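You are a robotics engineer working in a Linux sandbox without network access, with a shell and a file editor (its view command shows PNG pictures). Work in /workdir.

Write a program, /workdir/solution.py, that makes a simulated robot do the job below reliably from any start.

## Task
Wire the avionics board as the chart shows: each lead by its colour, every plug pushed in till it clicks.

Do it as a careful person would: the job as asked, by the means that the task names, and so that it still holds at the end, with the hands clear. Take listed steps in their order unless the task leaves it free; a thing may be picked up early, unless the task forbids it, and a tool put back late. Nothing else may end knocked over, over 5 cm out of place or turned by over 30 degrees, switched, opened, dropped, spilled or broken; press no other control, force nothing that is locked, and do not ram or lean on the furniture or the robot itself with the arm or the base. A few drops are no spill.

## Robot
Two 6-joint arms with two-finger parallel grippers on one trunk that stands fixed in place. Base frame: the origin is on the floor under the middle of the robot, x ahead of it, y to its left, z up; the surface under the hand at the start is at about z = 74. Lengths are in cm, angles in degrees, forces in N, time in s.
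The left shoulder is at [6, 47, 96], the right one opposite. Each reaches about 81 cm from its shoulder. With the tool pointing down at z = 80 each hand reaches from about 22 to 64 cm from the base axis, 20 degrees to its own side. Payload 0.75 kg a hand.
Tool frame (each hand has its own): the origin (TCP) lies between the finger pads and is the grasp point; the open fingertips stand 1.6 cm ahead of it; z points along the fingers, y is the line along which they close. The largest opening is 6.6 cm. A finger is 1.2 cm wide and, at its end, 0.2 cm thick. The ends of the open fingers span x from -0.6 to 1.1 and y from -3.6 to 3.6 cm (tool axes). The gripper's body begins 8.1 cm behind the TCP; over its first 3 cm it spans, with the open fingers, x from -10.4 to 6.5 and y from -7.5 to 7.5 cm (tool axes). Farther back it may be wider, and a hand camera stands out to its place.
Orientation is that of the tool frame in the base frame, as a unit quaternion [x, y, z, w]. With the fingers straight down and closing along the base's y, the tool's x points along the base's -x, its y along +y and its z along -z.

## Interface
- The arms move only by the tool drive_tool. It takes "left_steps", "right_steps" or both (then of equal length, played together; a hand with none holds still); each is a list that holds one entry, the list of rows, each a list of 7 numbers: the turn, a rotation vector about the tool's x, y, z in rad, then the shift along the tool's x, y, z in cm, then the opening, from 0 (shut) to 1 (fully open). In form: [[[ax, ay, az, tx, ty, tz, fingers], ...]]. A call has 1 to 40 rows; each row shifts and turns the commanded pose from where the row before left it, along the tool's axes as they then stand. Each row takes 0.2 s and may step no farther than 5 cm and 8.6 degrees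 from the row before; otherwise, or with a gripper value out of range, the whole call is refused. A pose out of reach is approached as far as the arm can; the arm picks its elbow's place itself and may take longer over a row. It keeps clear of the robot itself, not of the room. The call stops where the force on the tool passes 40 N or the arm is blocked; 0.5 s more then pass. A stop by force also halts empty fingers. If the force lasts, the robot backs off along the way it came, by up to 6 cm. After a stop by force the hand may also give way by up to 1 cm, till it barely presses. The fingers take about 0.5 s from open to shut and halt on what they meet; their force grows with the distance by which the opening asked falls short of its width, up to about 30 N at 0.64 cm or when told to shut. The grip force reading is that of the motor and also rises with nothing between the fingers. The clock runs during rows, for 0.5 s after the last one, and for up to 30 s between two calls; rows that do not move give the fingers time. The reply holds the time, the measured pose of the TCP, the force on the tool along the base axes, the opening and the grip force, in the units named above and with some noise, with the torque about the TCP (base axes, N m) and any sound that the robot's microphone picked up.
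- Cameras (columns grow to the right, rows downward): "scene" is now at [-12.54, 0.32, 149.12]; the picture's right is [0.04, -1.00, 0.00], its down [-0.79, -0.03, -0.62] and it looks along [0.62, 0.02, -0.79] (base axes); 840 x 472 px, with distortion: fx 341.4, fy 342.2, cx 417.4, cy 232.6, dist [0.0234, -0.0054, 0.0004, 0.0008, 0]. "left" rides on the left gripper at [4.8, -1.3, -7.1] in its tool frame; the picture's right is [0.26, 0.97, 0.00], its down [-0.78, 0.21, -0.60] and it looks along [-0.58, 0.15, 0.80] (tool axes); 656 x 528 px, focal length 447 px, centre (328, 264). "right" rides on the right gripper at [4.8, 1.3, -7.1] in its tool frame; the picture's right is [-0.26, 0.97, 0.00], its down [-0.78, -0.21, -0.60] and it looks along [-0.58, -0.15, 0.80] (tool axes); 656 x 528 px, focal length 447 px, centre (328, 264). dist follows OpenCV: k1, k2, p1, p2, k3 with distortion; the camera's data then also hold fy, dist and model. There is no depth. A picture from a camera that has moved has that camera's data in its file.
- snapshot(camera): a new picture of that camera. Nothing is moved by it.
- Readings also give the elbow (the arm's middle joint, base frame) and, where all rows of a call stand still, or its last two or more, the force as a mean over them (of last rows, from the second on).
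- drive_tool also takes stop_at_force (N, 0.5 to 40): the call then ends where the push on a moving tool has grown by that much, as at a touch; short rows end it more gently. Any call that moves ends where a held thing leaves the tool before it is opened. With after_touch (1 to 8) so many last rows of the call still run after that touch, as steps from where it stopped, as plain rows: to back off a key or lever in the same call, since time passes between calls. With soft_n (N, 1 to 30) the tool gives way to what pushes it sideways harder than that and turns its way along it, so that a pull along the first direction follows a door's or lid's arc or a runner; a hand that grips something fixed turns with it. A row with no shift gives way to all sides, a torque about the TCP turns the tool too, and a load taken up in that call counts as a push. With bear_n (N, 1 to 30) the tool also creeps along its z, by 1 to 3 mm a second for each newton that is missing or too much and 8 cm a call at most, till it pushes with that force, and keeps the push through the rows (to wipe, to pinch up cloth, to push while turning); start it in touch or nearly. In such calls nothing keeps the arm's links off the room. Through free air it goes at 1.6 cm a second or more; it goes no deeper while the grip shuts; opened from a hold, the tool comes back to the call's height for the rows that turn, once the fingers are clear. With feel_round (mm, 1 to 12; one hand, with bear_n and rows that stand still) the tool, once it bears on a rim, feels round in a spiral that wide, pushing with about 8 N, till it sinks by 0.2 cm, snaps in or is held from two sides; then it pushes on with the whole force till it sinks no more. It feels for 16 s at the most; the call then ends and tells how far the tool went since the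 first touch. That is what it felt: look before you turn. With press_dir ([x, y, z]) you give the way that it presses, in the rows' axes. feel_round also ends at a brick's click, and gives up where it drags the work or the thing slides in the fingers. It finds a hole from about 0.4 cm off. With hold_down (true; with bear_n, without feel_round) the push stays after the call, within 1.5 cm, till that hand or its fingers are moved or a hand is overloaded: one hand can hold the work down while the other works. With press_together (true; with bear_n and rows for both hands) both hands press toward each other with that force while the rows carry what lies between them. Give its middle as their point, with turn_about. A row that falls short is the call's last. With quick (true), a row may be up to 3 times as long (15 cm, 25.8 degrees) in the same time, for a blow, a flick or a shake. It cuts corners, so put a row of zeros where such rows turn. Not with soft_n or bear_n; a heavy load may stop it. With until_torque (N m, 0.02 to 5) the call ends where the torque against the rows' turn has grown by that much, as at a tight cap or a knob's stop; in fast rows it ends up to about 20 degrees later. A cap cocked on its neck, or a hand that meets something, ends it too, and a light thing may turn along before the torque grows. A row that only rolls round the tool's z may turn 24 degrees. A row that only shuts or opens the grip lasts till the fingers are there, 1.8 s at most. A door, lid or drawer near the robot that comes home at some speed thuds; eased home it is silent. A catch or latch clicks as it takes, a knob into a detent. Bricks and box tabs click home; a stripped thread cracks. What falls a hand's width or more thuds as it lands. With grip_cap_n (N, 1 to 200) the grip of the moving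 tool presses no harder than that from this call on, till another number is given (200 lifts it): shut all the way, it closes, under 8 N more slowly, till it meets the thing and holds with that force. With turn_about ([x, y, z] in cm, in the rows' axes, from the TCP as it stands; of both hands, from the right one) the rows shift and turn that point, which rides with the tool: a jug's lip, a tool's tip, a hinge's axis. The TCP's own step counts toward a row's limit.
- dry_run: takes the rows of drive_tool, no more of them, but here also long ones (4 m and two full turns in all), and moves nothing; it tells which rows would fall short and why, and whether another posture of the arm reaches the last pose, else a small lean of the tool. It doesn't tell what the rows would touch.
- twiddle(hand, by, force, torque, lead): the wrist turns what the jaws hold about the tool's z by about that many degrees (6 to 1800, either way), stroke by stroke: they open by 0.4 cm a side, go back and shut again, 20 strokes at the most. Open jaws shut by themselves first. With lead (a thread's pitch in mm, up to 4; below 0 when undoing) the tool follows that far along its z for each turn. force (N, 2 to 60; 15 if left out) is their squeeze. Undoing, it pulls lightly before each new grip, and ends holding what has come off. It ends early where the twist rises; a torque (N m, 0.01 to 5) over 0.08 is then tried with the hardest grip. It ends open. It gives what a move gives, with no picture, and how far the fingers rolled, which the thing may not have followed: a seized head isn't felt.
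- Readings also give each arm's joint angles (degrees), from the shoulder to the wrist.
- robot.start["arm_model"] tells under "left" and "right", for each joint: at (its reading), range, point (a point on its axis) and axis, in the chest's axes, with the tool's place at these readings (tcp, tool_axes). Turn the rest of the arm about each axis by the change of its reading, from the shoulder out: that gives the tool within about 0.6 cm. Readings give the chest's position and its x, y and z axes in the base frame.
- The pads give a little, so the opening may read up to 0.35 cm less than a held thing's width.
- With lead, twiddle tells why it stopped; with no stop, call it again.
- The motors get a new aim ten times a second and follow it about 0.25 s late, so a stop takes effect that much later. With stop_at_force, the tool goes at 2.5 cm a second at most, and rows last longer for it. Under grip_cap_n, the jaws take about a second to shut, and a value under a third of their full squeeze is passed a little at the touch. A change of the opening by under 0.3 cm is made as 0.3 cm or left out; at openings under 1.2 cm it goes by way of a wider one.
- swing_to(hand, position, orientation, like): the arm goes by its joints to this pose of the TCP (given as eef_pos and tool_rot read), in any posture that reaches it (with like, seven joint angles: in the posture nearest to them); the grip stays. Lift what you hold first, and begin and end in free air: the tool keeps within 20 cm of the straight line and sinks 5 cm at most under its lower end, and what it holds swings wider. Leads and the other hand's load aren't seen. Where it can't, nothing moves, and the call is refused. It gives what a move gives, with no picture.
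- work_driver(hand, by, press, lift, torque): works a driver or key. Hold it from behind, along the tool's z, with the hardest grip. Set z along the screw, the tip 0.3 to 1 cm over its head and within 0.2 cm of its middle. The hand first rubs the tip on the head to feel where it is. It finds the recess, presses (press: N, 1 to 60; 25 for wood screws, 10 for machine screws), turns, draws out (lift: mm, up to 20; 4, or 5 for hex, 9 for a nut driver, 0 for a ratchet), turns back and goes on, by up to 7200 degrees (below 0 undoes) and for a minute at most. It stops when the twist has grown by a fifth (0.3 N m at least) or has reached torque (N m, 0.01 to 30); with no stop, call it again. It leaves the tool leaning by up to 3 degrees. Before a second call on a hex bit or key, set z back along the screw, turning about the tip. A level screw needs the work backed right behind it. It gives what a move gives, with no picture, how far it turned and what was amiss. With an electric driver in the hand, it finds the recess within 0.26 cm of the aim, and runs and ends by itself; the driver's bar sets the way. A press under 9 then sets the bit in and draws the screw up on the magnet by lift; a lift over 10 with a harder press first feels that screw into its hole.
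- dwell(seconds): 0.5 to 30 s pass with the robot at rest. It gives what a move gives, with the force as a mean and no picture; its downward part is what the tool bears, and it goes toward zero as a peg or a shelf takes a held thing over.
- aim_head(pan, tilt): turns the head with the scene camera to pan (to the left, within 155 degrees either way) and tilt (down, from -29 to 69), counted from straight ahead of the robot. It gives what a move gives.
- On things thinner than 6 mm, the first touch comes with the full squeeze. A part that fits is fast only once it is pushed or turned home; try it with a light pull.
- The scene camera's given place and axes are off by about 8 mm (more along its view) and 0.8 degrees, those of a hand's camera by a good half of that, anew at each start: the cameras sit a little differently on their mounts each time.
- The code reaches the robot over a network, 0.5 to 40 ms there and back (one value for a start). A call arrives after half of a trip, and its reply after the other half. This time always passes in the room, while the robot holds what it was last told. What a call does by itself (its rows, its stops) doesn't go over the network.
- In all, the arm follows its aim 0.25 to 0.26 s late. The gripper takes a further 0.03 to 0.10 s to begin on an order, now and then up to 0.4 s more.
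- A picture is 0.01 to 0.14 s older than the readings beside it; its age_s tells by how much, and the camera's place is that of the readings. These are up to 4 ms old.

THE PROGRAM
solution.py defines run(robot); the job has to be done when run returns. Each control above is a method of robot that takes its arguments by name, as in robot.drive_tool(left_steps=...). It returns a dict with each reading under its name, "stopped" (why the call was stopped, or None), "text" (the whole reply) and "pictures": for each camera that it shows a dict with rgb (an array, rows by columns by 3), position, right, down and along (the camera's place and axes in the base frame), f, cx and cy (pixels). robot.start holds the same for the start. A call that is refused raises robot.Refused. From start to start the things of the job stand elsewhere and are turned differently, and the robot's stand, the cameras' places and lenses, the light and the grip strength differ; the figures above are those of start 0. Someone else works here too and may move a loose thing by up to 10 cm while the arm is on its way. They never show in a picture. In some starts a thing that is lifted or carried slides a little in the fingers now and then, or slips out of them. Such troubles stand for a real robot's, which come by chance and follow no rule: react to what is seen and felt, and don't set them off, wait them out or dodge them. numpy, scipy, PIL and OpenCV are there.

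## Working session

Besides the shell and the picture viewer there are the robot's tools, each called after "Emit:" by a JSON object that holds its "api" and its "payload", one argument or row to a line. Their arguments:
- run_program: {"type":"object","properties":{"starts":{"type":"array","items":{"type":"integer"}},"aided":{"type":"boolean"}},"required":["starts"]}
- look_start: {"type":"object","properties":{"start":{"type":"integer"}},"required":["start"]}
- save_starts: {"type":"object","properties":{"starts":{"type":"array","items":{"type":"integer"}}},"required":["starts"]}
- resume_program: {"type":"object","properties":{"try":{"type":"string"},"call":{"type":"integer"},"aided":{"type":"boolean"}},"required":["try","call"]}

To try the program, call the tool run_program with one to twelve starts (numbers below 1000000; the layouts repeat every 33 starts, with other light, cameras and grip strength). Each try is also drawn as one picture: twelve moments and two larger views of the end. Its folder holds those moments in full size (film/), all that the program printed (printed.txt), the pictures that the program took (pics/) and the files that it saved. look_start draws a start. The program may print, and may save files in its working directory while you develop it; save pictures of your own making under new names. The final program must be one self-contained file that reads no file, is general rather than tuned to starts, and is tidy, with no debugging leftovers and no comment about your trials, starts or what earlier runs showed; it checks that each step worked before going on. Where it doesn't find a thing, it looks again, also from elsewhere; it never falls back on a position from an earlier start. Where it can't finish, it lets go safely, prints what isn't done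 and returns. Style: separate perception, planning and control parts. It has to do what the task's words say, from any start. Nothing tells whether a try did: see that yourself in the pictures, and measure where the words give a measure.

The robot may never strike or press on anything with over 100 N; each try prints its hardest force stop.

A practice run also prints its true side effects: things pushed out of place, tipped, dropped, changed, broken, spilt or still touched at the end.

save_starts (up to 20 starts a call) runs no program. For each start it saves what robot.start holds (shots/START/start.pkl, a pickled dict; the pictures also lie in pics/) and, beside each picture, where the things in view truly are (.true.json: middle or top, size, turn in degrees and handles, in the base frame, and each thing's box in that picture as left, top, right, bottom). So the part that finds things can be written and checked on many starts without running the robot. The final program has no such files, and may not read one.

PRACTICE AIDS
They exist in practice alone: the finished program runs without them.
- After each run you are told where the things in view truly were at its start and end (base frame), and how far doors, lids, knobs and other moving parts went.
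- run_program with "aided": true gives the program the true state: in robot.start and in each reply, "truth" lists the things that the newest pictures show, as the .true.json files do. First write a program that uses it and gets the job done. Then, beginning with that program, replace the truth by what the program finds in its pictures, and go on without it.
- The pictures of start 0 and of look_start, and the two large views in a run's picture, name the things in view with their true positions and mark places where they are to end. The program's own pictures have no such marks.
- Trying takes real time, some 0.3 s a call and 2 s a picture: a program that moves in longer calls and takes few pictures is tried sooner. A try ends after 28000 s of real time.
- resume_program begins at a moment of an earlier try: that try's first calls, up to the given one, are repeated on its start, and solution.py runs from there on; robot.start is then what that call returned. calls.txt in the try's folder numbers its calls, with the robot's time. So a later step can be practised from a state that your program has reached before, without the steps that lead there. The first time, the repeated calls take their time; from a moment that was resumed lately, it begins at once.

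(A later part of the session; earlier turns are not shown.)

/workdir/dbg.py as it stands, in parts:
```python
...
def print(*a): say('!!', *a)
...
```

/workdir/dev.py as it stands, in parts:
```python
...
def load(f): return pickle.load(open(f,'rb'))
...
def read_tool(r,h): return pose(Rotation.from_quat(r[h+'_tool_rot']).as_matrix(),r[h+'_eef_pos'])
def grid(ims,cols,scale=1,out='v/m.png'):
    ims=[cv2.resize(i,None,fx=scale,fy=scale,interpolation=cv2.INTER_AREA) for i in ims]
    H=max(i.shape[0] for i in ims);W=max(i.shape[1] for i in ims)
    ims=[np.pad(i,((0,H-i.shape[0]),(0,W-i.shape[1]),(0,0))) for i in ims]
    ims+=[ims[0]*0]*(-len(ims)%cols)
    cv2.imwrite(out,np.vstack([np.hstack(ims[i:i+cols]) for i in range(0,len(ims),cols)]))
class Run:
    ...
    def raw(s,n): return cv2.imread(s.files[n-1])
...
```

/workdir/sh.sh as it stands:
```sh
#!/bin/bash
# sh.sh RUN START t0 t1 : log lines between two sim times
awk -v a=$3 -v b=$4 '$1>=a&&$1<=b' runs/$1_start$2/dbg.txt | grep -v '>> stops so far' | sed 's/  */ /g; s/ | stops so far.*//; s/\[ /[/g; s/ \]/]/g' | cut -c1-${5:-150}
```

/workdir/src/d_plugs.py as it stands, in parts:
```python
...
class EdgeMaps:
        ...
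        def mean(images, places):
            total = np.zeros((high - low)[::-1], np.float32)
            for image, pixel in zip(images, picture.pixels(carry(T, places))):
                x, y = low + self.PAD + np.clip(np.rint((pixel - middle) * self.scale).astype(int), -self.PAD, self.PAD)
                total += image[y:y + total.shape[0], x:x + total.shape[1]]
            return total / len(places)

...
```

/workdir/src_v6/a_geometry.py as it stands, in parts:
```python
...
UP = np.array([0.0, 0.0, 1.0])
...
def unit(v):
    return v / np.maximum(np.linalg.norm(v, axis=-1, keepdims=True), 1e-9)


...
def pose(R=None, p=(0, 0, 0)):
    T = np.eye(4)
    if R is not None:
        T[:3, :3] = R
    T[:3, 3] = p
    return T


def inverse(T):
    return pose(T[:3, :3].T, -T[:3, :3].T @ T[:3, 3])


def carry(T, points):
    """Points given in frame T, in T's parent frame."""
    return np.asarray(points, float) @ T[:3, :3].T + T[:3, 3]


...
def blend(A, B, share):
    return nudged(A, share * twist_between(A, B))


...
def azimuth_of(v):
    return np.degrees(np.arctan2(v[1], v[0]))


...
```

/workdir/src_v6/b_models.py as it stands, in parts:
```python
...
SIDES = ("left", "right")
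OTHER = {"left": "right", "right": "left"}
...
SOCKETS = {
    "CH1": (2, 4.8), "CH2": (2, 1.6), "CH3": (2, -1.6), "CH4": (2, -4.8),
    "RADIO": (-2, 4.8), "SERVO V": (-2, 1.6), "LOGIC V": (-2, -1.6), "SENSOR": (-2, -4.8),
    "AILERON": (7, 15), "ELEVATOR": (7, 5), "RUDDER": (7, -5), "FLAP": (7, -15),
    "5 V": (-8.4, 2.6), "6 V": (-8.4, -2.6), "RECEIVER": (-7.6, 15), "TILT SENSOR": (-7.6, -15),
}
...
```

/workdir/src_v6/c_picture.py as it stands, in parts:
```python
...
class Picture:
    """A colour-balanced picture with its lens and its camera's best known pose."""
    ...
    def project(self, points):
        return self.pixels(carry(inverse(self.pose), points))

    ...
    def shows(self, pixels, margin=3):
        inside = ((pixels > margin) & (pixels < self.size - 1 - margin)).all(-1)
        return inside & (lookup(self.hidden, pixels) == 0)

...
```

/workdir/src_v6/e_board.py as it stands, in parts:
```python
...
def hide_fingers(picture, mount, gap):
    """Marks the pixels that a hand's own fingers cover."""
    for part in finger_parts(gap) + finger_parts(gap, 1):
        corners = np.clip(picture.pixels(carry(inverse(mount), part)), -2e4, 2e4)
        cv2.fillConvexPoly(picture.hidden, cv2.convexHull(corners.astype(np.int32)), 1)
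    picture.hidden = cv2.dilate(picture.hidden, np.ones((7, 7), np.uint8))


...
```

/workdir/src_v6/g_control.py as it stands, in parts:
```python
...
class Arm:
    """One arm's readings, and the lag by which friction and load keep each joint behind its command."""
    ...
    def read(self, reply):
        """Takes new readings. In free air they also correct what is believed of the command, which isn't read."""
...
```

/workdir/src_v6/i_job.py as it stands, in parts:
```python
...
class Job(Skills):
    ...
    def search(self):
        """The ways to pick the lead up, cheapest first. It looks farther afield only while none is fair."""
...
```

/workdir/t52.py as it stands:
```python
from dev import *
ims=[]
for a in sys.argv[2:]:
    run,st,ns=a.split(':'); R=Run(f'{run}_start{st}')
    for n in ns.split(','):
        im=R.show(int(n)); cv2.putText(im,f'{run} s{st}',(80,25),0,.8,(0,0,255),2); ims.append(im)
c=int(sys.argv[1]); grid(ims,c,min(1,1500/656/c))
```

View /workdir/v/m.png

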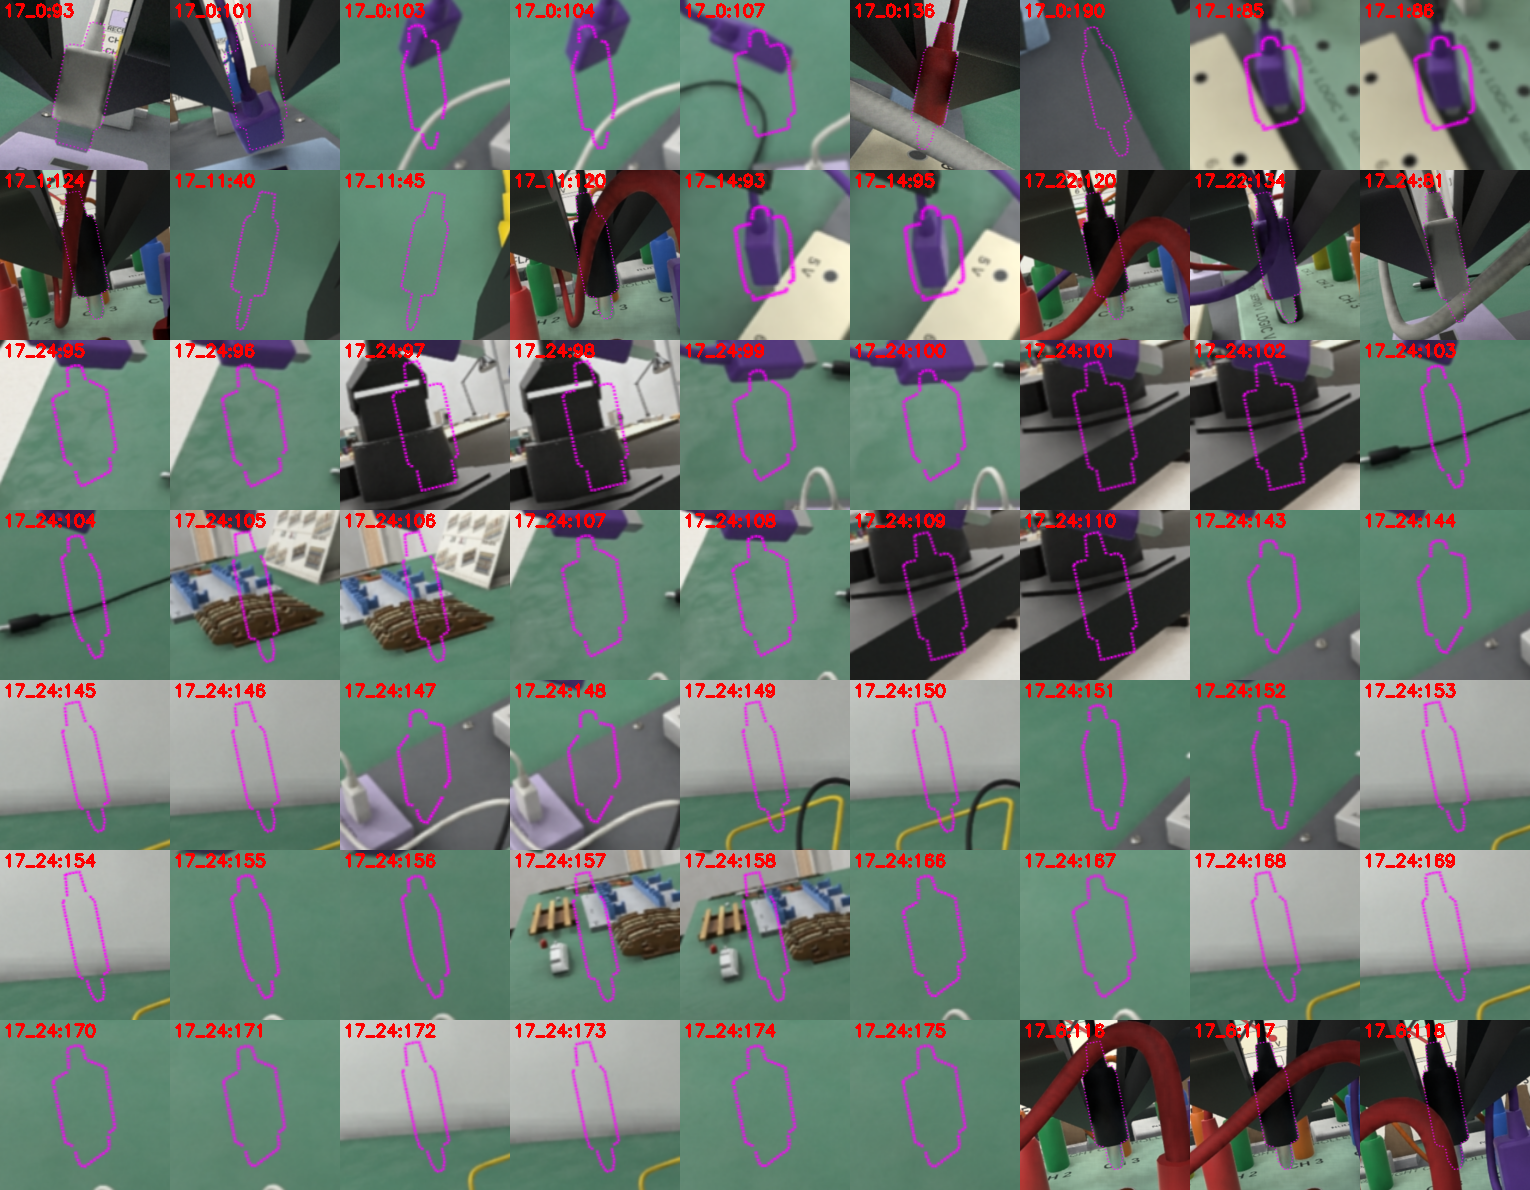

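```bash
cd /workdir && python t52.py 4 018:0:116,118 018:11:60,62,125 018:24:69 018:29:108 018:8:79,82,141,143 018:4:103; ./sh.sh 018 8 440 500 140 | grep -v "False"
```

```text
 440 c300 press [-0. -0. -11.] tip [-0.1 -0.14 -0.08] F [-2. 4. 13.] gap 1.05
 445 c306 settled 4 [-0.07 -0.14 0.19] az -80 q [52. 50. 73. 64. 26. -78.]
 446 c307 press [-0. -0. -6.] tip [-0. 0.02 -0.09] F [-4. 4. 7.] gap 1.05
 448 c308 press [-0. -0. -11.] tip [0.02 -0.11 -0.14] F [-1. 3. 12.] gap 1.05
 449 c309 press [0. 0. 5.] tip [-0.06 -0.26 0.38] F [1. 0. 0.] gap 1.05
 454 c315 settled 4 [0.02 0.01 0.04] az -80 q [52. 50. 73. 63. 25. -77.]
 455 c316 press [-0. -0. -6.] tip [-0.09 0.07 -0.14] F [-1. 3. 6.] gap 1.05
 456 c317 press [-0. -0. -11.] tip [-0.01 -0.01 -0.15] F [-0. 2. 12.] gap 1.05
 457 c318 press [0. 0. 5.] tip [0.03 -0.26 0.69] F [2. -2. -1.] gap 1.05
 462 c324 settled 4 [-0.03 -0.08 0.1] az -80 q [52. 50. 73. 64. 26. -78.]
 463 c325 press [-0. -0. -6.] tip [-0. 0.15 -0.15] F [-1. 3. 9.] gap 1.05
 464 c326 press [-0. -0. -11.] tip [0.01 0.02 -0.18] F [1. -0. 13.] gap 1.05
 465 c327 press [0. 0. -12.] tip [0.05 -0.14 -0.25] F [-2. 1. 15.] gap 1.05
 466 c328 press [0. 0. -15.] tip [0.06 -0.2 -0.3] F [-0. 1. 16.] gap 1.05
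 468 c329 press [0. 0. -20.] tip [0.08 -0.25 -0.34] F [1. -3. 20.] gap 1.05
 469 c330 press [0. 0. -20.] tip [0.08 -0.25 -0.35] F [1. -3. 19.] gap 1.05
 470 c331 press [0. 0. -22.] tip [0.14 -0.35 -0.5] F [4. -6. 20.] gap 1.05
 471 c332 press [3. -4. -22.] tip [0.05 -0.28 -0.57] F [-0. -1. 19.] gap 1.05
 472 c333 press [3. -4. -22.] tip [0.08 -0.3 -0.68] F [1. -2. 19.] gap 1.05
 473 c334 press [3. -4. -22.] tip [0.14 -0.59 -0.76] F [5. -9. 19.] gap 1.05
 473 c334 !! blue lead: the plug doesn't go into CH4
 476 c336 press [0. 0. 5.] tip [0.29 -0.54 -0.32] F [2. -2. 0.] gap 1.05
 477 c337 press [0. 0. 10.] tip [0.48 -0.77 0.95] F [-1. -1. -1.] gap 1.05
 479 c341 pic 79 NO blue expected [40.31 -9.05 80.79]
 479 c341 pic 79 left sockets 1 shift [-0.01 0.01 0.04]
 481 c343 pic 80 NO blue expected [41.16 -8.8 81.32]
 483 c345 pic 81 NO blue expected [39.04 -9.34 81.45]
 485 c347 pic 82 mark 0.69 at [40.65 -8.98 85.3] moved [0. -0.18 0.42] tilt 27 err [0.04 -0.26 -0.02] 36
 485 c347 hold left True [-0.2 -0.04 0.58] slant 77 gap 1.05
 485 c347 !! blue lead: the plug has shifted in the fingers
 485 c347 RECOVER blue
 485 c347 PLAN blue
 485 c347 plan 38.2 left CH4 {'left': 'plug', 'right': 'plug'}
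 485 c347 RELEASE_END blue left
 496 c351 PLAN blue
 496 c351 plan 12.0 left CH4 {'left': 'plug', 'right': 'plug'}
 496 c351 PASS_LOOSE_PLUG blue right
```

View /workdir/v/m.png

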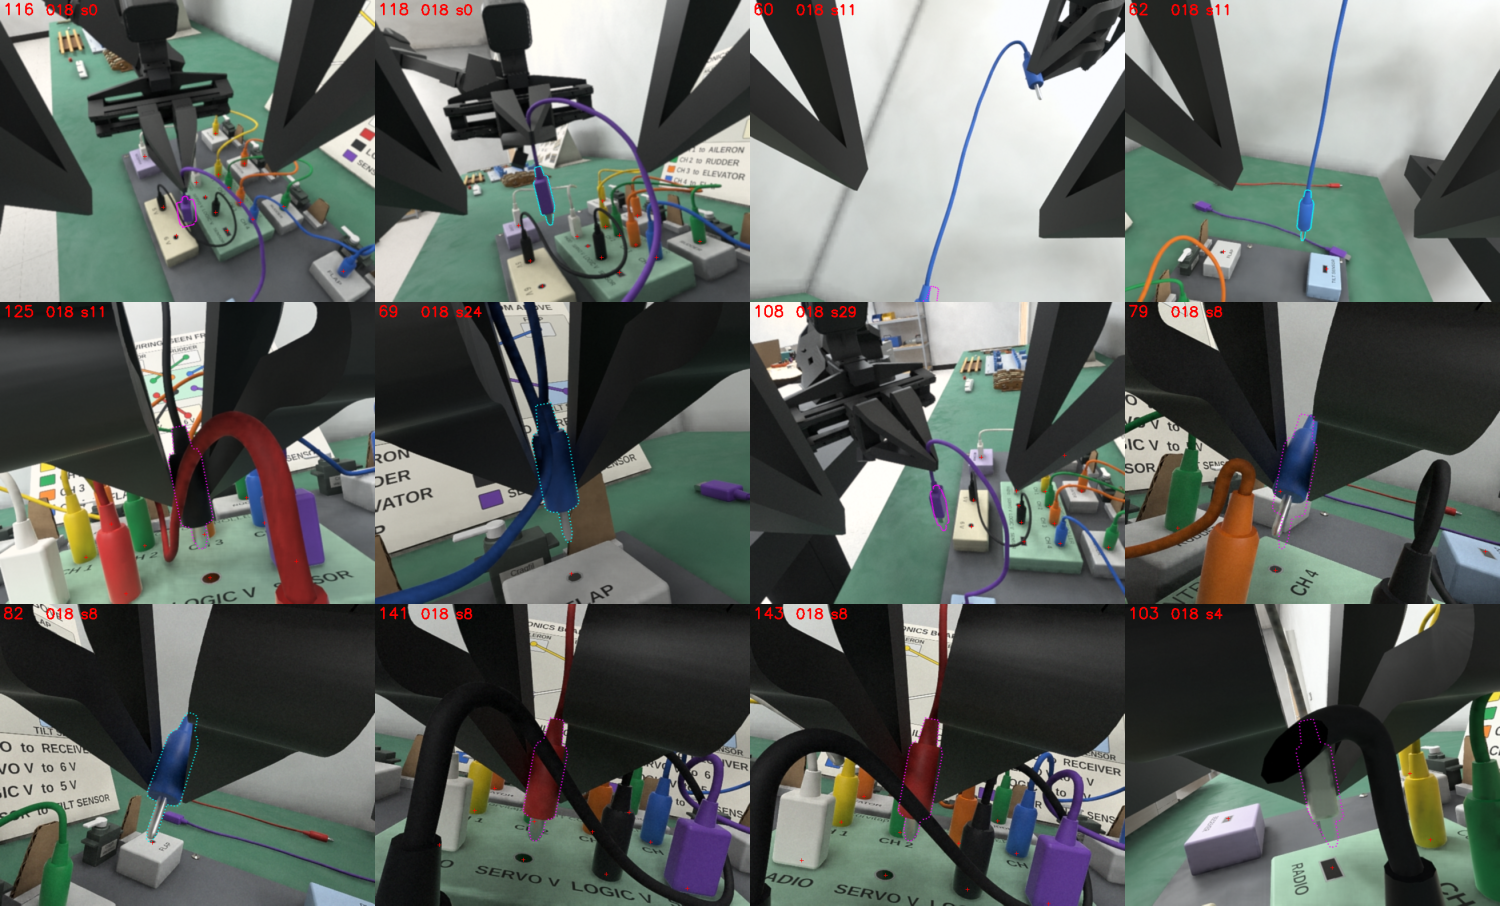

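```bash
cd /workdir && ./sh.sh 018 8 405 440 140; echo; ./sh.sh 018 4 262 300 140; echo; grep -n "PLUG_IN.*\(FLAP\|ELEVATOR\)" runs/018_start11/dbg.txt runs/018_start28/dbg.txt runs/018_start22/dbg.txt
```

```text
 414 c274 pic 73 mark 0.97 at [35.28 -9.62 92.15] moved [1.02 -0.58 0.12] tilt 2 err [0.09 -0.43 -0.1] 4
 415 c276 pic 74 mark 0.96 at [35.2 -9.5 92.11] moved [0.93 -0.46 0.08] tilt 2 err [0. -0.3 -0.14] 4
 415 c276 TAKE_HANGING blue left plug
 418 c279 pic 75 mark 1.00 at [35.3 -9.59 92.09] moved [0.1 -0.09 -0.02] tilt 4 err [0.11 -0.41 -0.16] 4
 419 c281 pic 76 mark 0.99 at [35.29 -9.5 92.19] moved [-0.01 0.09 0.11] tilt 5 err [0.1 -0.32 -0.06] 4
 420 c282 closed left 1.04 grip [0.11 -0. 0.81] slant 49 az -97 
 420 c283 pic 77 mark 0.97 at [35.39 -9.4 92.28] moved [0.04 0.25 -0.03] tilt 5 err [0.1 -0.23 0.03] 4
 420 c283 hold left True [0.29 0.01 0.62] slant 49 gap 1.04
 420 c283 PLAN blue
 420 c283 plan 10.9 left CH4 {'left': 'plug', 'right': 'plug'}
 420 c283 PLUG_IN blue left CH4
 427 c286 pic 78 mark 0.97 at [40.87 -9.05 81.13] moved [0.01 -0.01 -0.01] tilt 1 err [0.07 -0.35 0.08] 1
 427 c286 hold left True [0.28 0.01 0.64] slant 49 gap 1.04
 427 c286 pic 78 left sockets 1 shift [0.03 0.01 0.01]
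 431 c290 settled 4 [0.17 0.16 -0.11] az -80 q [51. 50. 73. 64. 26. -77.]
 432 c291 press [-0. -0. -6.] tip [0.22 0.01 0.05] F [-2. 4. 13.] gap 1.05
 433 c292 press [-0. -0. -11.] tip [0.22 -0.15 0.02] F [2. -0. 14.] gap 1.04
 438 c298 settled 4 [0.01 -0.02 -0.13] az -80 q [52. 50. 73. 64. 25. -77.]
 439 c299 press [-0. -0. -6.] tip [-0.12 -0.04 -0.06] F [-2. 5. 8.] gap 1.05
 440 c300 press [-0. -0. -11.] tip [-0.1 -0.14 -0.08] F [-2. 4. 13.] gap 1.05

 264 c171 pic 49 mark 0.97 at [34.54 -1.32 91.62] moved [-0.08 -0.12 0.04] tilt 2 
 265 c173 pic 50 mark 0.94 at [34.51 -1.51 91.62] moved [-0.03 -0.2 -0.] tilt 5 
 267 c175 closed right 1.05 grip [0.33 -0.01 0.89] slant 50 az 100 
 267 c176 pic 51 mark 0.95 at [34.45 -1.57 91.66] moved [0. -0.02 -0.1] tilt 6 
 267 c176 hold right True [0.42 0. 0.92] slant 49 gap 1.05
 267 c176 PLAN black
 267 c176 plan 1.2 right LOGIC V {'right': 'plug', 'left': 'plug'}
 267 c176 PLUG_IN black right LOGIC V
 279 c180 pic 52 mark 0.96 at [36.04 -5.41 80.33] moved [-0.02 0.01 -0.01] tilt 1 
 279 c180 hold right True [0.44 0. 0.91] slant 48 gap 1.05
 279 c180 pic 52 right sockets 1 shift [-0.05 -0.06 -0.01]
 282 c183 settled 3 [-0.05 0.01 -0.05] az -29 q [69. 49. 74. -44. 75. 124.]
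 283 c184 press [-0. -0. -6.] tip [-0.09 0.05 -0.18] F [-3. -3. 7.] gap 1.05
 284 c185 press [-0. -0. -11.] tip [-0.06 0.05 -0.2] F [-2. -5. 15.] gap 1.05
 286 c186 press [0. 0. -12.] tip [-0.06 0.05 -0.2] F [-2. -3. 16.] gap 1.05
 287 c187 press [0. 0. -15.] tip [-0.05 0.07 -0.21] F [-2. -3. 18.] gap 1.05
 288 c188 press [0. 0. -20.] tip [-0.04 0.06 -0.22] F [-3. -4. 22.] gap 1.05
 289 c189 press [-1. -1. -20.] tip [-0.03 0.05 -0.22] F [-1. -1. 22.] gap 1.05
 290 c190 press [-1. -1. -22.] tip [0.59 -0.43 -0.89] F [5. 4. 14.] gap 1.06
 290 c190 !! black lead: the plug doesn't go into LOGIC V
 293 c192 press [0. 0. 5.] tip [0.68 -0.47 -0.45] F [2. 6. -0.] gap 1.05
 294 c193 press [0. 0. 10.] tip [0.79 -0.5 0.43] F [1. 3. -0.] gap 1.05
 297 c197 pic 53 mark 0.86 at [36.11 -5.88 80.96] moved [0.2 -0.14 0.43] tilt 25 
 297 c197 hold right True [-0.08 -0.02 0.89] slant 74 gap 1.05
 297 c197 pic 53 right sockets 1 shift [0.01 -0.02 0.01]
 297 c197 !! black lead: the plug has shifted in the fingers
 297 c197 RECOVER black
 297 c197 PLAN black
 297 c197 plan 25.5 right LOGIC V {'right': 'plug', 'left': 'plug'}
 297 c197 RELEASE_END black right

runs/018_start11/dbg.txt:78:  191 c132 PLUG_IN orange left ELEVATOR
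runs/018_start11/dbg.txt:181:  402 c267 PLUG_IN blue right FLAP
runs/018_start28/dbg.txt:34:  100 c68 PLUG_IN orange left ELEVATOR
runs/018_start28/dbg.txt:174:  383 c259 PLUG_IN blue right FLAP
runs/018_start22/dbg.txt:33:  102 c72 PLUG_IN orange left ELEVATOR
runs/018_start22/dbg.txt:170:  379 c267 PLUG_IN blue right FLAP
```

```bash
cd /workdir && ./sh.sh 018 11 191 212 140; echo; ./sh.sh 018 11 402 425 140; echo; ./sh.sh 018 28 383 402 140; echo;  ./sh.sh 018 22 379 400 140; cat > t58.py <<'EOF'
from dev import *
for run in sys.argv[1:]:
  for d in sorted(glob.glob(f'runs/{run}_start*')):
    if not os.path.exists(d+'/log.pkl'): continue
    R=Run(d[5:]); hist={}
    for n,L in R.looks.items():
        for t in L['truth'] or []:
            if t['name'].endswith(' plug') and t['tilt']<12:
                b=L['board']; name=min(SOCKETS,key=lambda k:np.linalg.norm(carry(b,[*SOCKETS[k],0])[:2]-t['centre'][:2]))
                if np.linalg.norm(carry(b,[*SOCKETS[name],0])[:2]-t['centre'][:2])<.9 and t['centre'][2]<79.2:
                    h=hist.setdefault(name,[]); v=(t['centre'][2],t['tilt'])
                    if not h or h[-1][1]!=v: h.append((n,v))
    print(d[5:], {k:v for k,v in hist.items() if any(z>(78.35 if k in list(SOCKETS)[:4]+list(SOCKETS)[8:12] else 78.55) or t>2 for _,(z,t) in v)})
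EOF
python t58.py 017 018
```

```text
 191 c132 PLUG_IN orange left ELEVATOR
 196 c135 pic 40 mark 0.96 at [55.26 0.81 80.55] moved [-0.01 0.02 -0.02] tilt 2 err [0.15 -0.28 0.] 3
 196 c135 hold left True [0.07 -0. 1.13] slant 49 gap 1.05
 196 c135 pic 40 left sockets 1 shift [0.01 -0.01 0.02]
 198 c137 settled 2 [-0.05 -0.01 -0.07] az -61 q [37. 52. 70. 60. 22. -70.]
 199 c138 press [-0. -0. -6.] tip [0. -0.06 -0.27] F [-0. -0. 6.] gap 1.05
 200 c139 press [-0. -0. -11.] tip [0.01 -0.06 -0.88] F [1. -1. 8.] gap 1.05
 201 c140 press [0. 0. -12.] tip [0.06 -0.09 -1.06] F [-4. 3. 13.] gap 1.05
 202 c141 press [-0. 0. -15.] tip [0.07 -0.08 -1.25] F [-10. 8. 20.] gap 1.05
 204 c142 press [-7. 6. -20.] tip [0.06 -0.08 -1.26] F [-6. 5. 28.] gap 1.05
 205 c143 press [-11. 10. -20.] tip [0.04 -0.07 -1.28] F [-2. 2. 30.] gap 1.05
 206 c144 press [-11. 10. -22.] tip [0.12 -0.1 -1.46] F [-3. 3. 31.] gap 1.05
 207 c145 press [-12. 10. -22.] tip [-0.02 -0.04 -1.45] F [0. -3. 26.] gap 1.05
 208 c146 >> heard: snap
 208 c146 press [-12. 10. -22.] tip [-0.01 -0. -1.5] F [-2. 2. 30.] gap 1.05

 402 c267 PLUG_IN blue right FLAP
 409 c270 pic 71 mark 0.94 at [55. -19.54 80.58] moved [-0.02 -0. -0.02] tilt 1 err [-0.1 -0.34 0.03] 2
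 409 c270 hold right True [0.19 -0.01 0.83] slant 50 gap 1.05
 409 c270 pic 71 right sockets 1 shift [0.03 -0.07 0.1]
 410 c272 settled 2 [0.06 -0.01 0.02] az -21 q [45. 44. 87. -71. 47. 117.]
 412 c273 press [-0. -0. -6.] tip [0.02 -0.03 -0.36] F [-0. -1. 4.] gap 1.05
 413 c274 press [-0. -0. -11.] tip [0.03 -0.02 -0.88] F [1. -1. 8.] gap 1.05
 414 c275 press [0. 0. -12.] tip [0.05 -0.04 -1.07] F [-4. -3. 16.] gap 1.05
 415 c276 press [-1. -0. -15.] tip [0.07 -0.05 -1.3] F [-1. -0. 15.] gap 1.05
 416 c277 >> heard: snap
 416 c277 press [-1. -0. -20.] tip [0.08 -0.05 -1.34] F [-3. -2. 23.] gap 1.05
 424 c282 LAY_DOWN blue
 424 c282 RESULT blue True
 424 c283 pic 72 scene
 424 c283 pic 42 lying ([57.5, 19.7], 6, np.float64(1.0), 0.0) ([31.6, 15.1], -151, np.float64(0.8), 0.0) ([55.8, 9.1], -16, np.float64(0.72
 424 c283 pic 43 lying ([31.1, 14.9], -151, np.float64(0.99), 0.0) ([57.1, 19.7], 6, np.float64(0.73), 0.0)

 383 c259 PLUG_IN blue right FLAP
 390 c262 pic 68 mark 0.90 at [55.18 -24.26 80.93] moved [-0.02 0. -0.01] tilt 1 err [-0.32 -0.16 -0.22] 0
 390 c262 hold right True [0.13 -0. 0.81] slant 49 gap 1.02
 390 c262 pic 68 right sockets 1 shift [-0.08 -0.03 -0.07]
 394 c266 settled 4 [-0.19 -0.06 -0.17] az -20 q [40. 39. 97. -75. 42. 117.]
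 395 c267 press [-0. -0. -6.] tip [-0.02 -0. -0.2] F [-0. -1. 6.] gap 1.02
 396 c268 press [-0. -0. -11.] tip [0.05 -0.02 -0.78] F [5. 2. 4.] gap 1.02
 397 c269 press [0. 0. -12.] tip [0.07 0. -1.03] F [-1. -1. 13.] gap 1.02
 398 c270 press [0. 0. -15.] tip [0.05 0.02 -1.3] F [-1. -0. 16.] gap 1.02
 399 c271 >> heard: snap
 399 c271 press [0. 0. -20.] tip [0.06 0.03 -1.35] F [-3. -3. 22.] gap 1.02

 379 c267 PLUG_IN blue right FLAP
 386 c270 pic 68 mark 0.91 at [56.12 -23.86 80.86] moved [0. 0. -0.02] tilt 1 err [0.52 0.34 -0.09] 1
 386 c270 hold right True [0.18 0. 1.05] slant 51 gap 1.05
 386 c270 pic 68 right sockets 1 shift [-0.02 -0.03 0.]
 389 c273 settled 3 [0.01 0.08 -0.01] az -29 q [41. 44. 88. -69. 54. 116.]
 390 c274 press [-0. -0. -6.] tip [0.03 -0.04 -0.34] F [0. 0. 3.] gap 1.05
 391 c275 press [-0. -0. -11.] tip [0.01 -0.05 -0.82] F [1. 1. 6.] gap 1.05
 393 c276 press [0. 0. -12.] tip [0.04 -0.06 -0.99] F [-4. -3. 13.] gap 1.05
 394 c277 press [-1. -1. -15.] tip [0.04 -0.06 -1.27] F [0. 0. 14.] gap 1.05
 395 c278 press [-1. -1. -20.] tip [0.06 -0.07 -1.3] F [-4. -2. 22.] gap 1.05
 396 c279 press [-2. -1. -20.] tip [0.06 -0.08 -1.3] F [-5. -2. 24.] gap 1.05
 397 c280 press [-3. -2. -22.] tip [0.09 -0.09 -1.32] F [-5. 1. 29.] gap 1.05
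 398 c281 press [-4. -1. -22.] tip [0.07 -0.1 -1.28] F [-4. -3. 26.] gap 1.05
 400 c282 press [-5. -2. -22.] tip [0.04 -0.08 -1.31] F [-2. 1. 28.] gap 1.05
017_start0 {'CH4': [(58, (78.3, 1)), (60, (78.3, 0)), (61, (78.3, 4)), (62, (78.3, 1)), (63, (78.3, 2)), (64, (78.3, 1)), (74, (78.3, 0))], 'RADIO': [(93, (78.5, 0)), (122, (78.7, 4))]}
017_start1 {}
017_start11 {}
017_start14 {}
017_start15 {'RADIO': [(75, (78.5, 0)), (99, (78.5, 1)), (116, (78.5, 2)), (119, (78.5, 5)), (136, (78.5, 4)), (137, (78.5, 5)), (170, (78.6, 4))]}
017_start21 {'SERVO V': [(104, (78.5, 3))]}
017_start22 {}
017_start24 {'SERVO V': [(132, (78.5, 3))]}
017_start4 {'RUDDER': [(40, (78.4, 1))]}
017_start6 {}
017_start8 {}
017_start9 {}
018_start0 {}
018_start11 {'ELEVATOR': [(42, (78.5, 1))], 'FLAP': [(73, (78.5, 1))]}
018_start23 {}
018_start24 {'SERVO V': [(123, (78.5, 3))]}
018_start27 {}
018_start28 {'FLAP': [(70, (78.5, 1))]}
018_start29 {'RADIO': [(95, (78.6, 3))]}
018_start4 {}
018_start8 {}
```

```bash
cd /workdir && cat > t59.py <<'EOF'
from dev import *
ims=[]
for run,name,n0 in (('018_start11','ELEVATOR',42),('018_start11','FLAP',73),('018_start28','FLAP',70),('018_start28','ELEVATOR',30),('018_start29','RADIO',96)):
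    R=Run(run); o=[]
    for n,L in R.looks.items():
        if n<n0: continue
        p=Picture({**L['meta'],'rgb':np.zeros((528,656,3))}); p.pose=L['pose']; hide_fingers(p,L['mount'],L['gap']); m=carry(L['board'],[*SOCKETS[name],0]); s=carry(inverse(p.pose),m)
        if s[2]>3 and p.shows(p.project([m,m+2*UP]),20).all(): o.append((s[2]/max(.2,np.linalg.norm(unit(m-p.pose[:3,3])[:2]))**3,n,p.project(m+UP),s[2]))
    for _,n,u,d in sorted(o,key=first)[:6]:
        r=int(2.4*447/d); im=cv2.resize(cv2.getRectSubPix(R.raw(n),(2*r,2*r),tuple(map(float,u))),(240,240),interpolation=cv2.INTER_CUBIC)[::-1,::-1].copy()
        cv2.putText(im,f'{run[9:]} {name} {n}',(3,16),0,.55,(0,0,255),2); ims.append(im)
grid(ims,6)
EOF
python t59.py; ./sh.sh 018 22 399 406 140
```

```text
 400 c282 press [-5. -2. -22.] tip [0.04 -0.08 -1.31] F [-2. 1. 28.] gap 1.05
 401 c283 press [-5. -2. -22.] tip [0.08 -0.11 -1.28] F [-3. -2. 25.] gap 1.05
 402 c284 >> heard: snap
 402 c284 press [-5. -2. -26.] tip [0.1 -0.08 -1.35] F [-2. 2. 33.] gap 1.05
```

View /workdir/v/m.png

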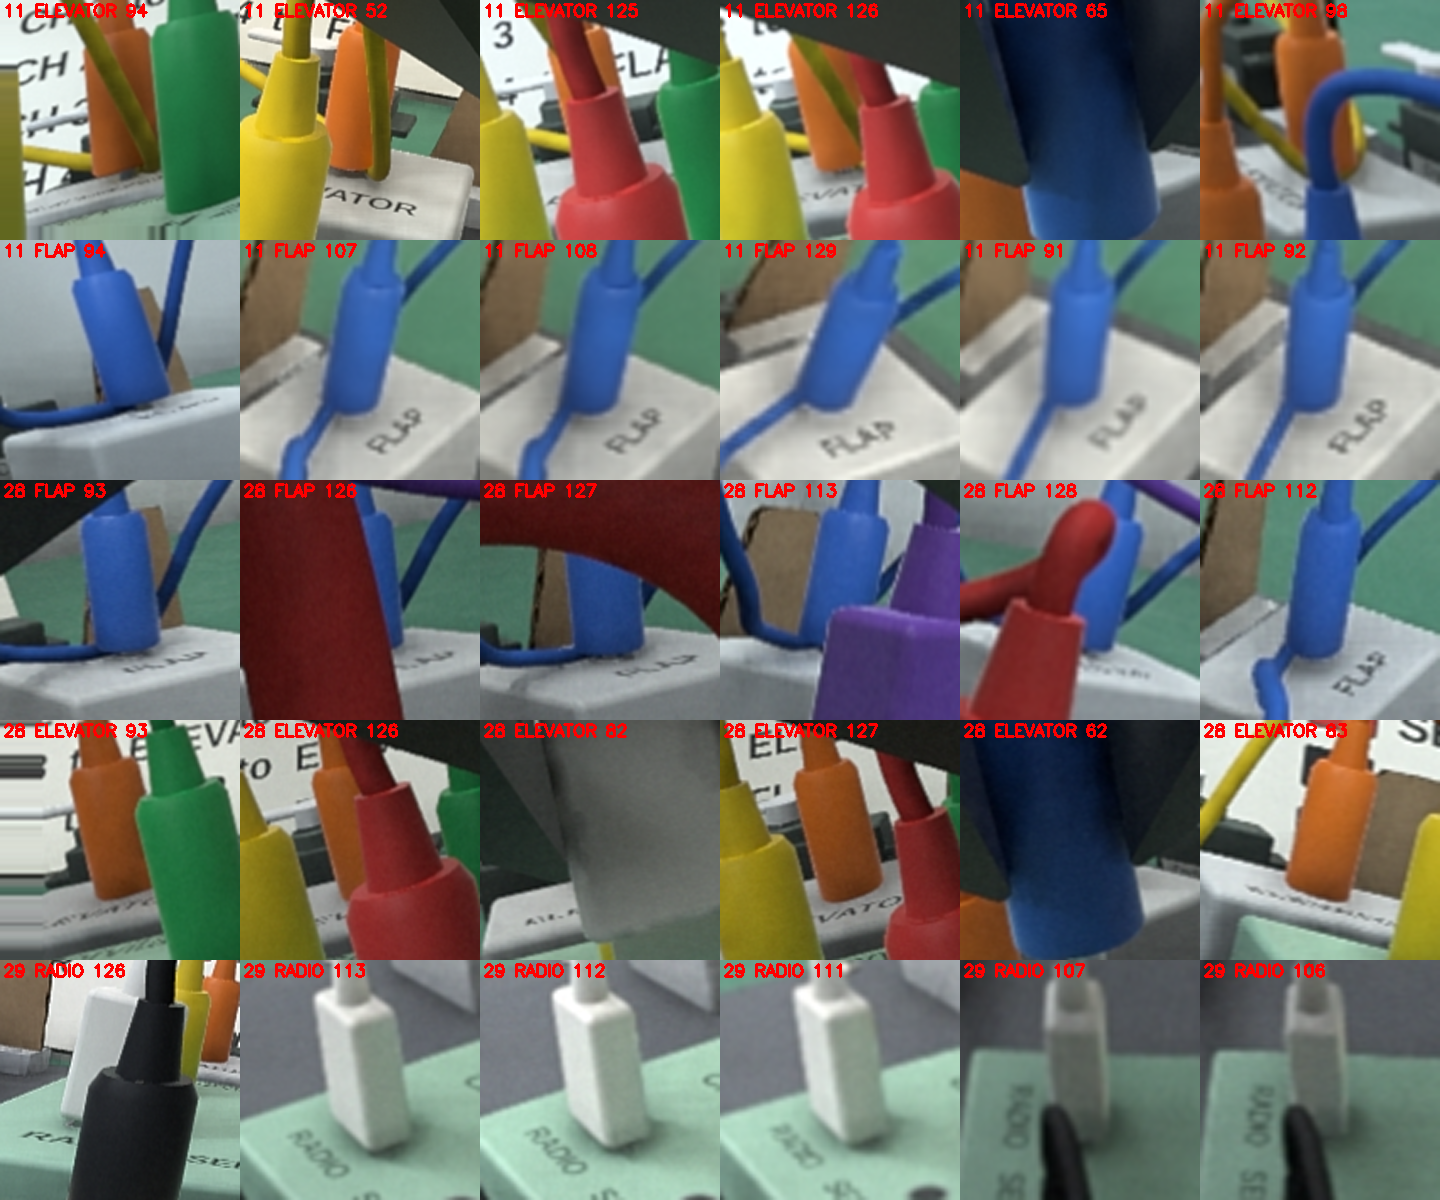

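```bash
cd /workdir; ./sh.sh 018 28 330 392 120 | grep -v "press\|hold "; python t52.py 4 018:28:63,64,66,67,68 018:11:71,40 018:24:69
```

```text
 332 c227 closed left 0.07 grip [0.25 -0.01 0.89] slant 75 az -81 
 332 c227 PLAN blue
 332 c227 plan 14.4 right CH4 {'right': 'plug', 'left': 'cord'}
 332 c227 PLUG_IN blue right CH4
 340 c230 pic 62 mark 0.96 at [50.16 -13.7 81.04] moved [0.01 0.03 -0.01] tilt 1 err [-0.24 -0.1 -0.11] 2
 340 c230 pic 62 right sockets 1 shift [-0.01 -0.01 -0.02]
 342 c232 settled 2 [-0.05 0. -0.07] az 70 q [25. 37. 102. 88. 33. -121.]
 346 c236 >> heard: snap
 355 c241 PASS_LOOSE_PLUG blue left
 366 c244 pic 63 mark 0.96 at [49.86 -4.92 85.4] moved [-0.21 -0.03 -0.2] tilt 5 err [-0.26 0.07 -0.14] 6
 368 c246 pic 64 mark 0.97 at [49.82 -4.92 85.32] moved [-0.25 -0.03 -0.28] tilt 5 err [-0.3 0.07 -0.13] 6
 368 c246 TAKE_HANGING blue right plug
 371 c249 pic 65 mark 0.97 at [49.84 -4.94 85.29] moved [0.02 -0.01 -0.02] tilt 5 err [-0.18 0.05 -0.15] 6
 373 c251 pic 66 mark 0.98 at [50.19 -4.99 85.29] moved [0.36 -0.05 -0.01] tilt 4 err [-0.21 -0.01 -0.06] 5
 376 c255 closed right 1.05 grip [-0.06 0.01 0.66] slant 50 az 110 
 376 c256 pic 67 mark 0.97 at [50.14 -4.94 85.29] moved [-0. -0. -0.22] tilt 4 err [-0.26 -0.06 -0.06] 5
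 383 c259 PLUG_IN blue right FLAP
 390 c262 pic 68 mark 0.90 at [55.18 -24.26 80.93] moved [-0.02 0. -0.01] tilt 1 err [-0.32 -0.16 -0.22] 0
 390 c262 pic 68 right sockets 1 shift [-0.08 -0.03 -0.07]
```

View /workdir/v/m.png

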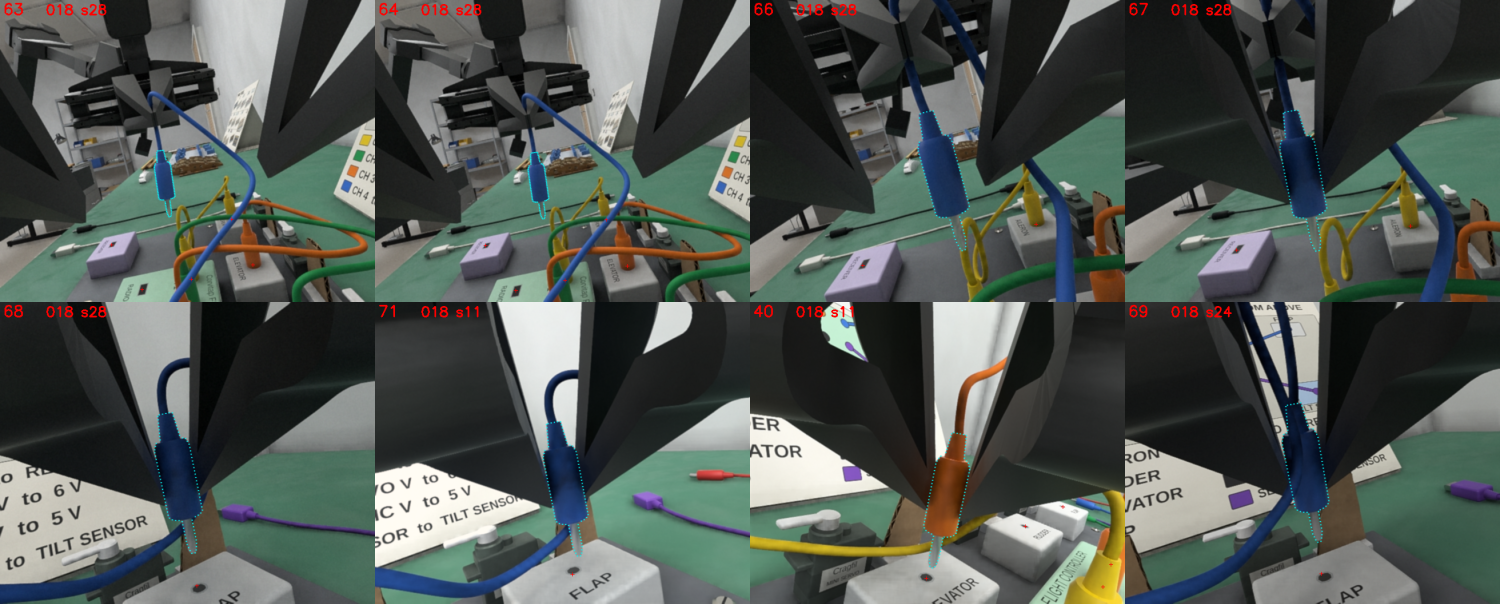

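```bash
cd /workdir && cat > t60.py <<'EOF'
from dev import *
import re
start=load('shots/0/start.pkl'); chains={s:Arm(s,start).chain for s in SIDES}
rows=[]
for d in sorted(glob.glob('runs/01[789]_start*')):
    if not os.path.exists(d+'/log.pkl'): continue
    R=Run(d[5:]); b=list(R.looks.values())[-1]['board']
    calls={e[1]:e[3] for e in R.log if e[0]=='call' and 'left_eef_pos' in e[3]}
    L=open(d+'/dbg.txt').read().split('\n'); closed={}; done={}
    for i,l in enumerate(L):
        m=re.search(r'c(\d+) +closed (\w+)',l)
        if m: closed[m.group(2)]=int(m.group(1))
        m=re.search(r'c(\d+) PLUG_IN (\w+) (\w+) (.*)',l)
        if m:
            col,side,sock=m.group(2,3,4); c1=next((int(re.search(r' c(\d+)',x).group(1)) for x in L[i:] if 'press' in x),None)
            if c1 is None: continue
            snap=False; n=0
            for x in L[i+1:]:
                if re.search('PLAN|RESULT|PASS_|PLUG_IN',x): break
                snap|='snap' in x; n+='press' in x
            rel=[]; prev=None
            for c in sorted(calls):
                if closed[side]<=c<=c1:
                    T=read_tool(calls[c],side); O=read_tool(calls[c],OTHER[side])[:3,3]
                    if col in done and c>=done[col][1]: O=carry(b,[*SOCKETS[done[col][0]],0])
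                    cur=(T,O)
                    if prev is not None:
                        for s in np.linspace(0,1,8)[1:]:
                            Ti=blend(prev[0],T,s); v=(1-s)*(prev[1]-prev[0][:3,3])+s*(O-T[:3,3])
                            if np.linalg.norm(v[:2])>4: rel.append(azimuth_of(v)-(azimuth_of(Ti[:3,1])-90))
                    prev=cur
            rel=np.degrees(np.unwrap(np.radians((np.array(rel)+180)%360-180)))
            if len(rel): rows.append((d[5:],col,side,sock,'2nd' if col in done else '1st',round(b[0,3]),rel[0],rel[-1],abs(rel).max(),n))
            if snap: done[col]=(sock,c1)
from collections import defaultdict
G=defaultdict(list)
for r in rows: G[r[1:5]].append(r)
for k in sorted(G): print(*k,len(G[k]),' '.join(sorted({'%d>%d'%(round(r[6],-1),round(r[7],-1)) for r in G[k]}))[:150], '| presses',round(np.mean([r[9] for r in G[k]]),1))
EOF
python t60.py
```

```text
black left 5 V 1st 2 10>-60 10>40 | presses 3.5
black left 5 V 2nd 11 -100>-20 -140>60 -80>-10 -90>-10 -90>-30 -90>60 20>50 50>40 70>50 | presses 3.8
black left LOGIC V 2nd 4 -110>-110 -80>-130 -80>-190 -90>-130 | presses 4.2
black right 5 V 1st 4 0>-40 30>100 30>70 | presses 3.8
black right LOGIC V 1st 12 0>70 10>70 20>70 30>100 30>50 30>70 30>80 30>90 40>100 40>90 | presses 4.3
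black right LOGIC V 2nd 2 30>130 50>140 | presses 4.0
blue left CH4 1st 8 -30>-90 -40>-100 -40>-80 -40>-90 | presses 7.8
blue left CH4 2nd 1 -20>-20 | presses 4.0
blue right CH4 1st 14 100>60 100>80 80>60 80>80 90>70 90>80 | presses 4.7
blue right FLAP 2nd 22 -170>-220 -170>-240 -40>140 -50>130 -70>130 0>130 160>130 160>140 170>120 170>140 70>140 80>140 90>140 90>150 | presses 5.3
green left CH2 1st 20 -20>-40 -30>-30 -30>-40 -30>-90 -40>-40 -40>-50 -40>-80 -40>-90 -50>-90 | presses 4.0
green left CH2 2nd 2 -40>30 90>30 | presses 3.0
green right RUDDER 1st 1 -50>90 | presses 7.0
green right RUDDER 2nd 29 -50>110 100>110 100>120 110>-20 110>110 110>120 110>20 110>40 120>110 80>100 80>110 90>110 | presses 3.3
orange left CH3 2nd 4 -90>140 | presses 4.5
orange left ELEVATOR 2nd 17 -100>-100 -100>-90 -110>-100 -120>-110 -120>-70 -120>-90 -90>-100 -90>-110 60>-100 | presses 4.4
orange right CH3 1st 17 0>90 10>20 20>30 20>60 30>100 30>110 30>30 30>90 40>100 | presses 4.8
orange right ELEVATOR 1st 4 20>90 30>80 50>100 | presses 4.0
purple left TILT SENSOR 1st 6 -30>-100 -40>50 -60>50 -80>-90 -90>-80 | presses 4.0
purple right SENSOR 1st 6 -40>70 40>60 90>50 90>60 90>70 | presses 3.7
purple right SENSOR 2nd 13 -140>-210 -160>-210 -170>-210 -70>-110 -70>-120 -80>-110 180>150 20>120 40>150 80>-110 90>250 | presses 3.8
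purple right TILT SENSOR 1st 8 100>50 100>60 110>60 80>50 80>60 90>70 | presses 3.5
purple right TILT SENSOR 2nd 7 -160>-20 -160>-30 -30>-30 -30>50 -40>50 20>120 | presses 3.0
red left 6 V 1st 16 -10>-40 -10>30 -10>40 -10>50 -20>-10 -20>30 -30>-50 -30>30 0>50 10>40 | presses 3.8
red left SERVO V 1st 2 -30>-80 -40>-90 | presses 3.5
red right 6 V 2nd 2 120>-30 90>-60 | presses 4.0
red right SERVO V 2nd 16 -60>190 100>210 60>190 80>210 80>220 80>230 90>120 90>130 90>180 90>190 90>210 90>220 | presses 4.1
white left RADIO 1st 3 -20>0 70>-80 | presses 4.7
white left RECEIVER 2nd 16 -100>-50 -100>-60 -120>-70 -80>120 -90>-50 -90>110 170>480 50>-60 60>-60 60>-70 70>-250 70>110 | presses 4.5
white right RADIO 1st 20 -10>80 -20>90 -30>80 -30>90 0>40 100>90 10>90 150>80 150>90 60>30 60>90 70>30 70>40 70>70 | presses 7.8
white right RECEIVER 2nd 3 60>-150 | presses 4.3
yellow left AILERON 2nd 22 -100>-100 -100>-120 -110>-110 -120>-110 -120>-120 -80>-100 -80>-110 -90>-100 -90>-110 40>-100 50>-110 60>-100 70>-100 | presses 4.8
yellow right CH1 1st 21 -10>70 -10>90 0>100 0>90 10>80 10>90 20>70 30>100 30>80 30>90 40>100 | presses 3.9
yellow right CH1 2nd 1 -40>-30 | presses 3.0
```

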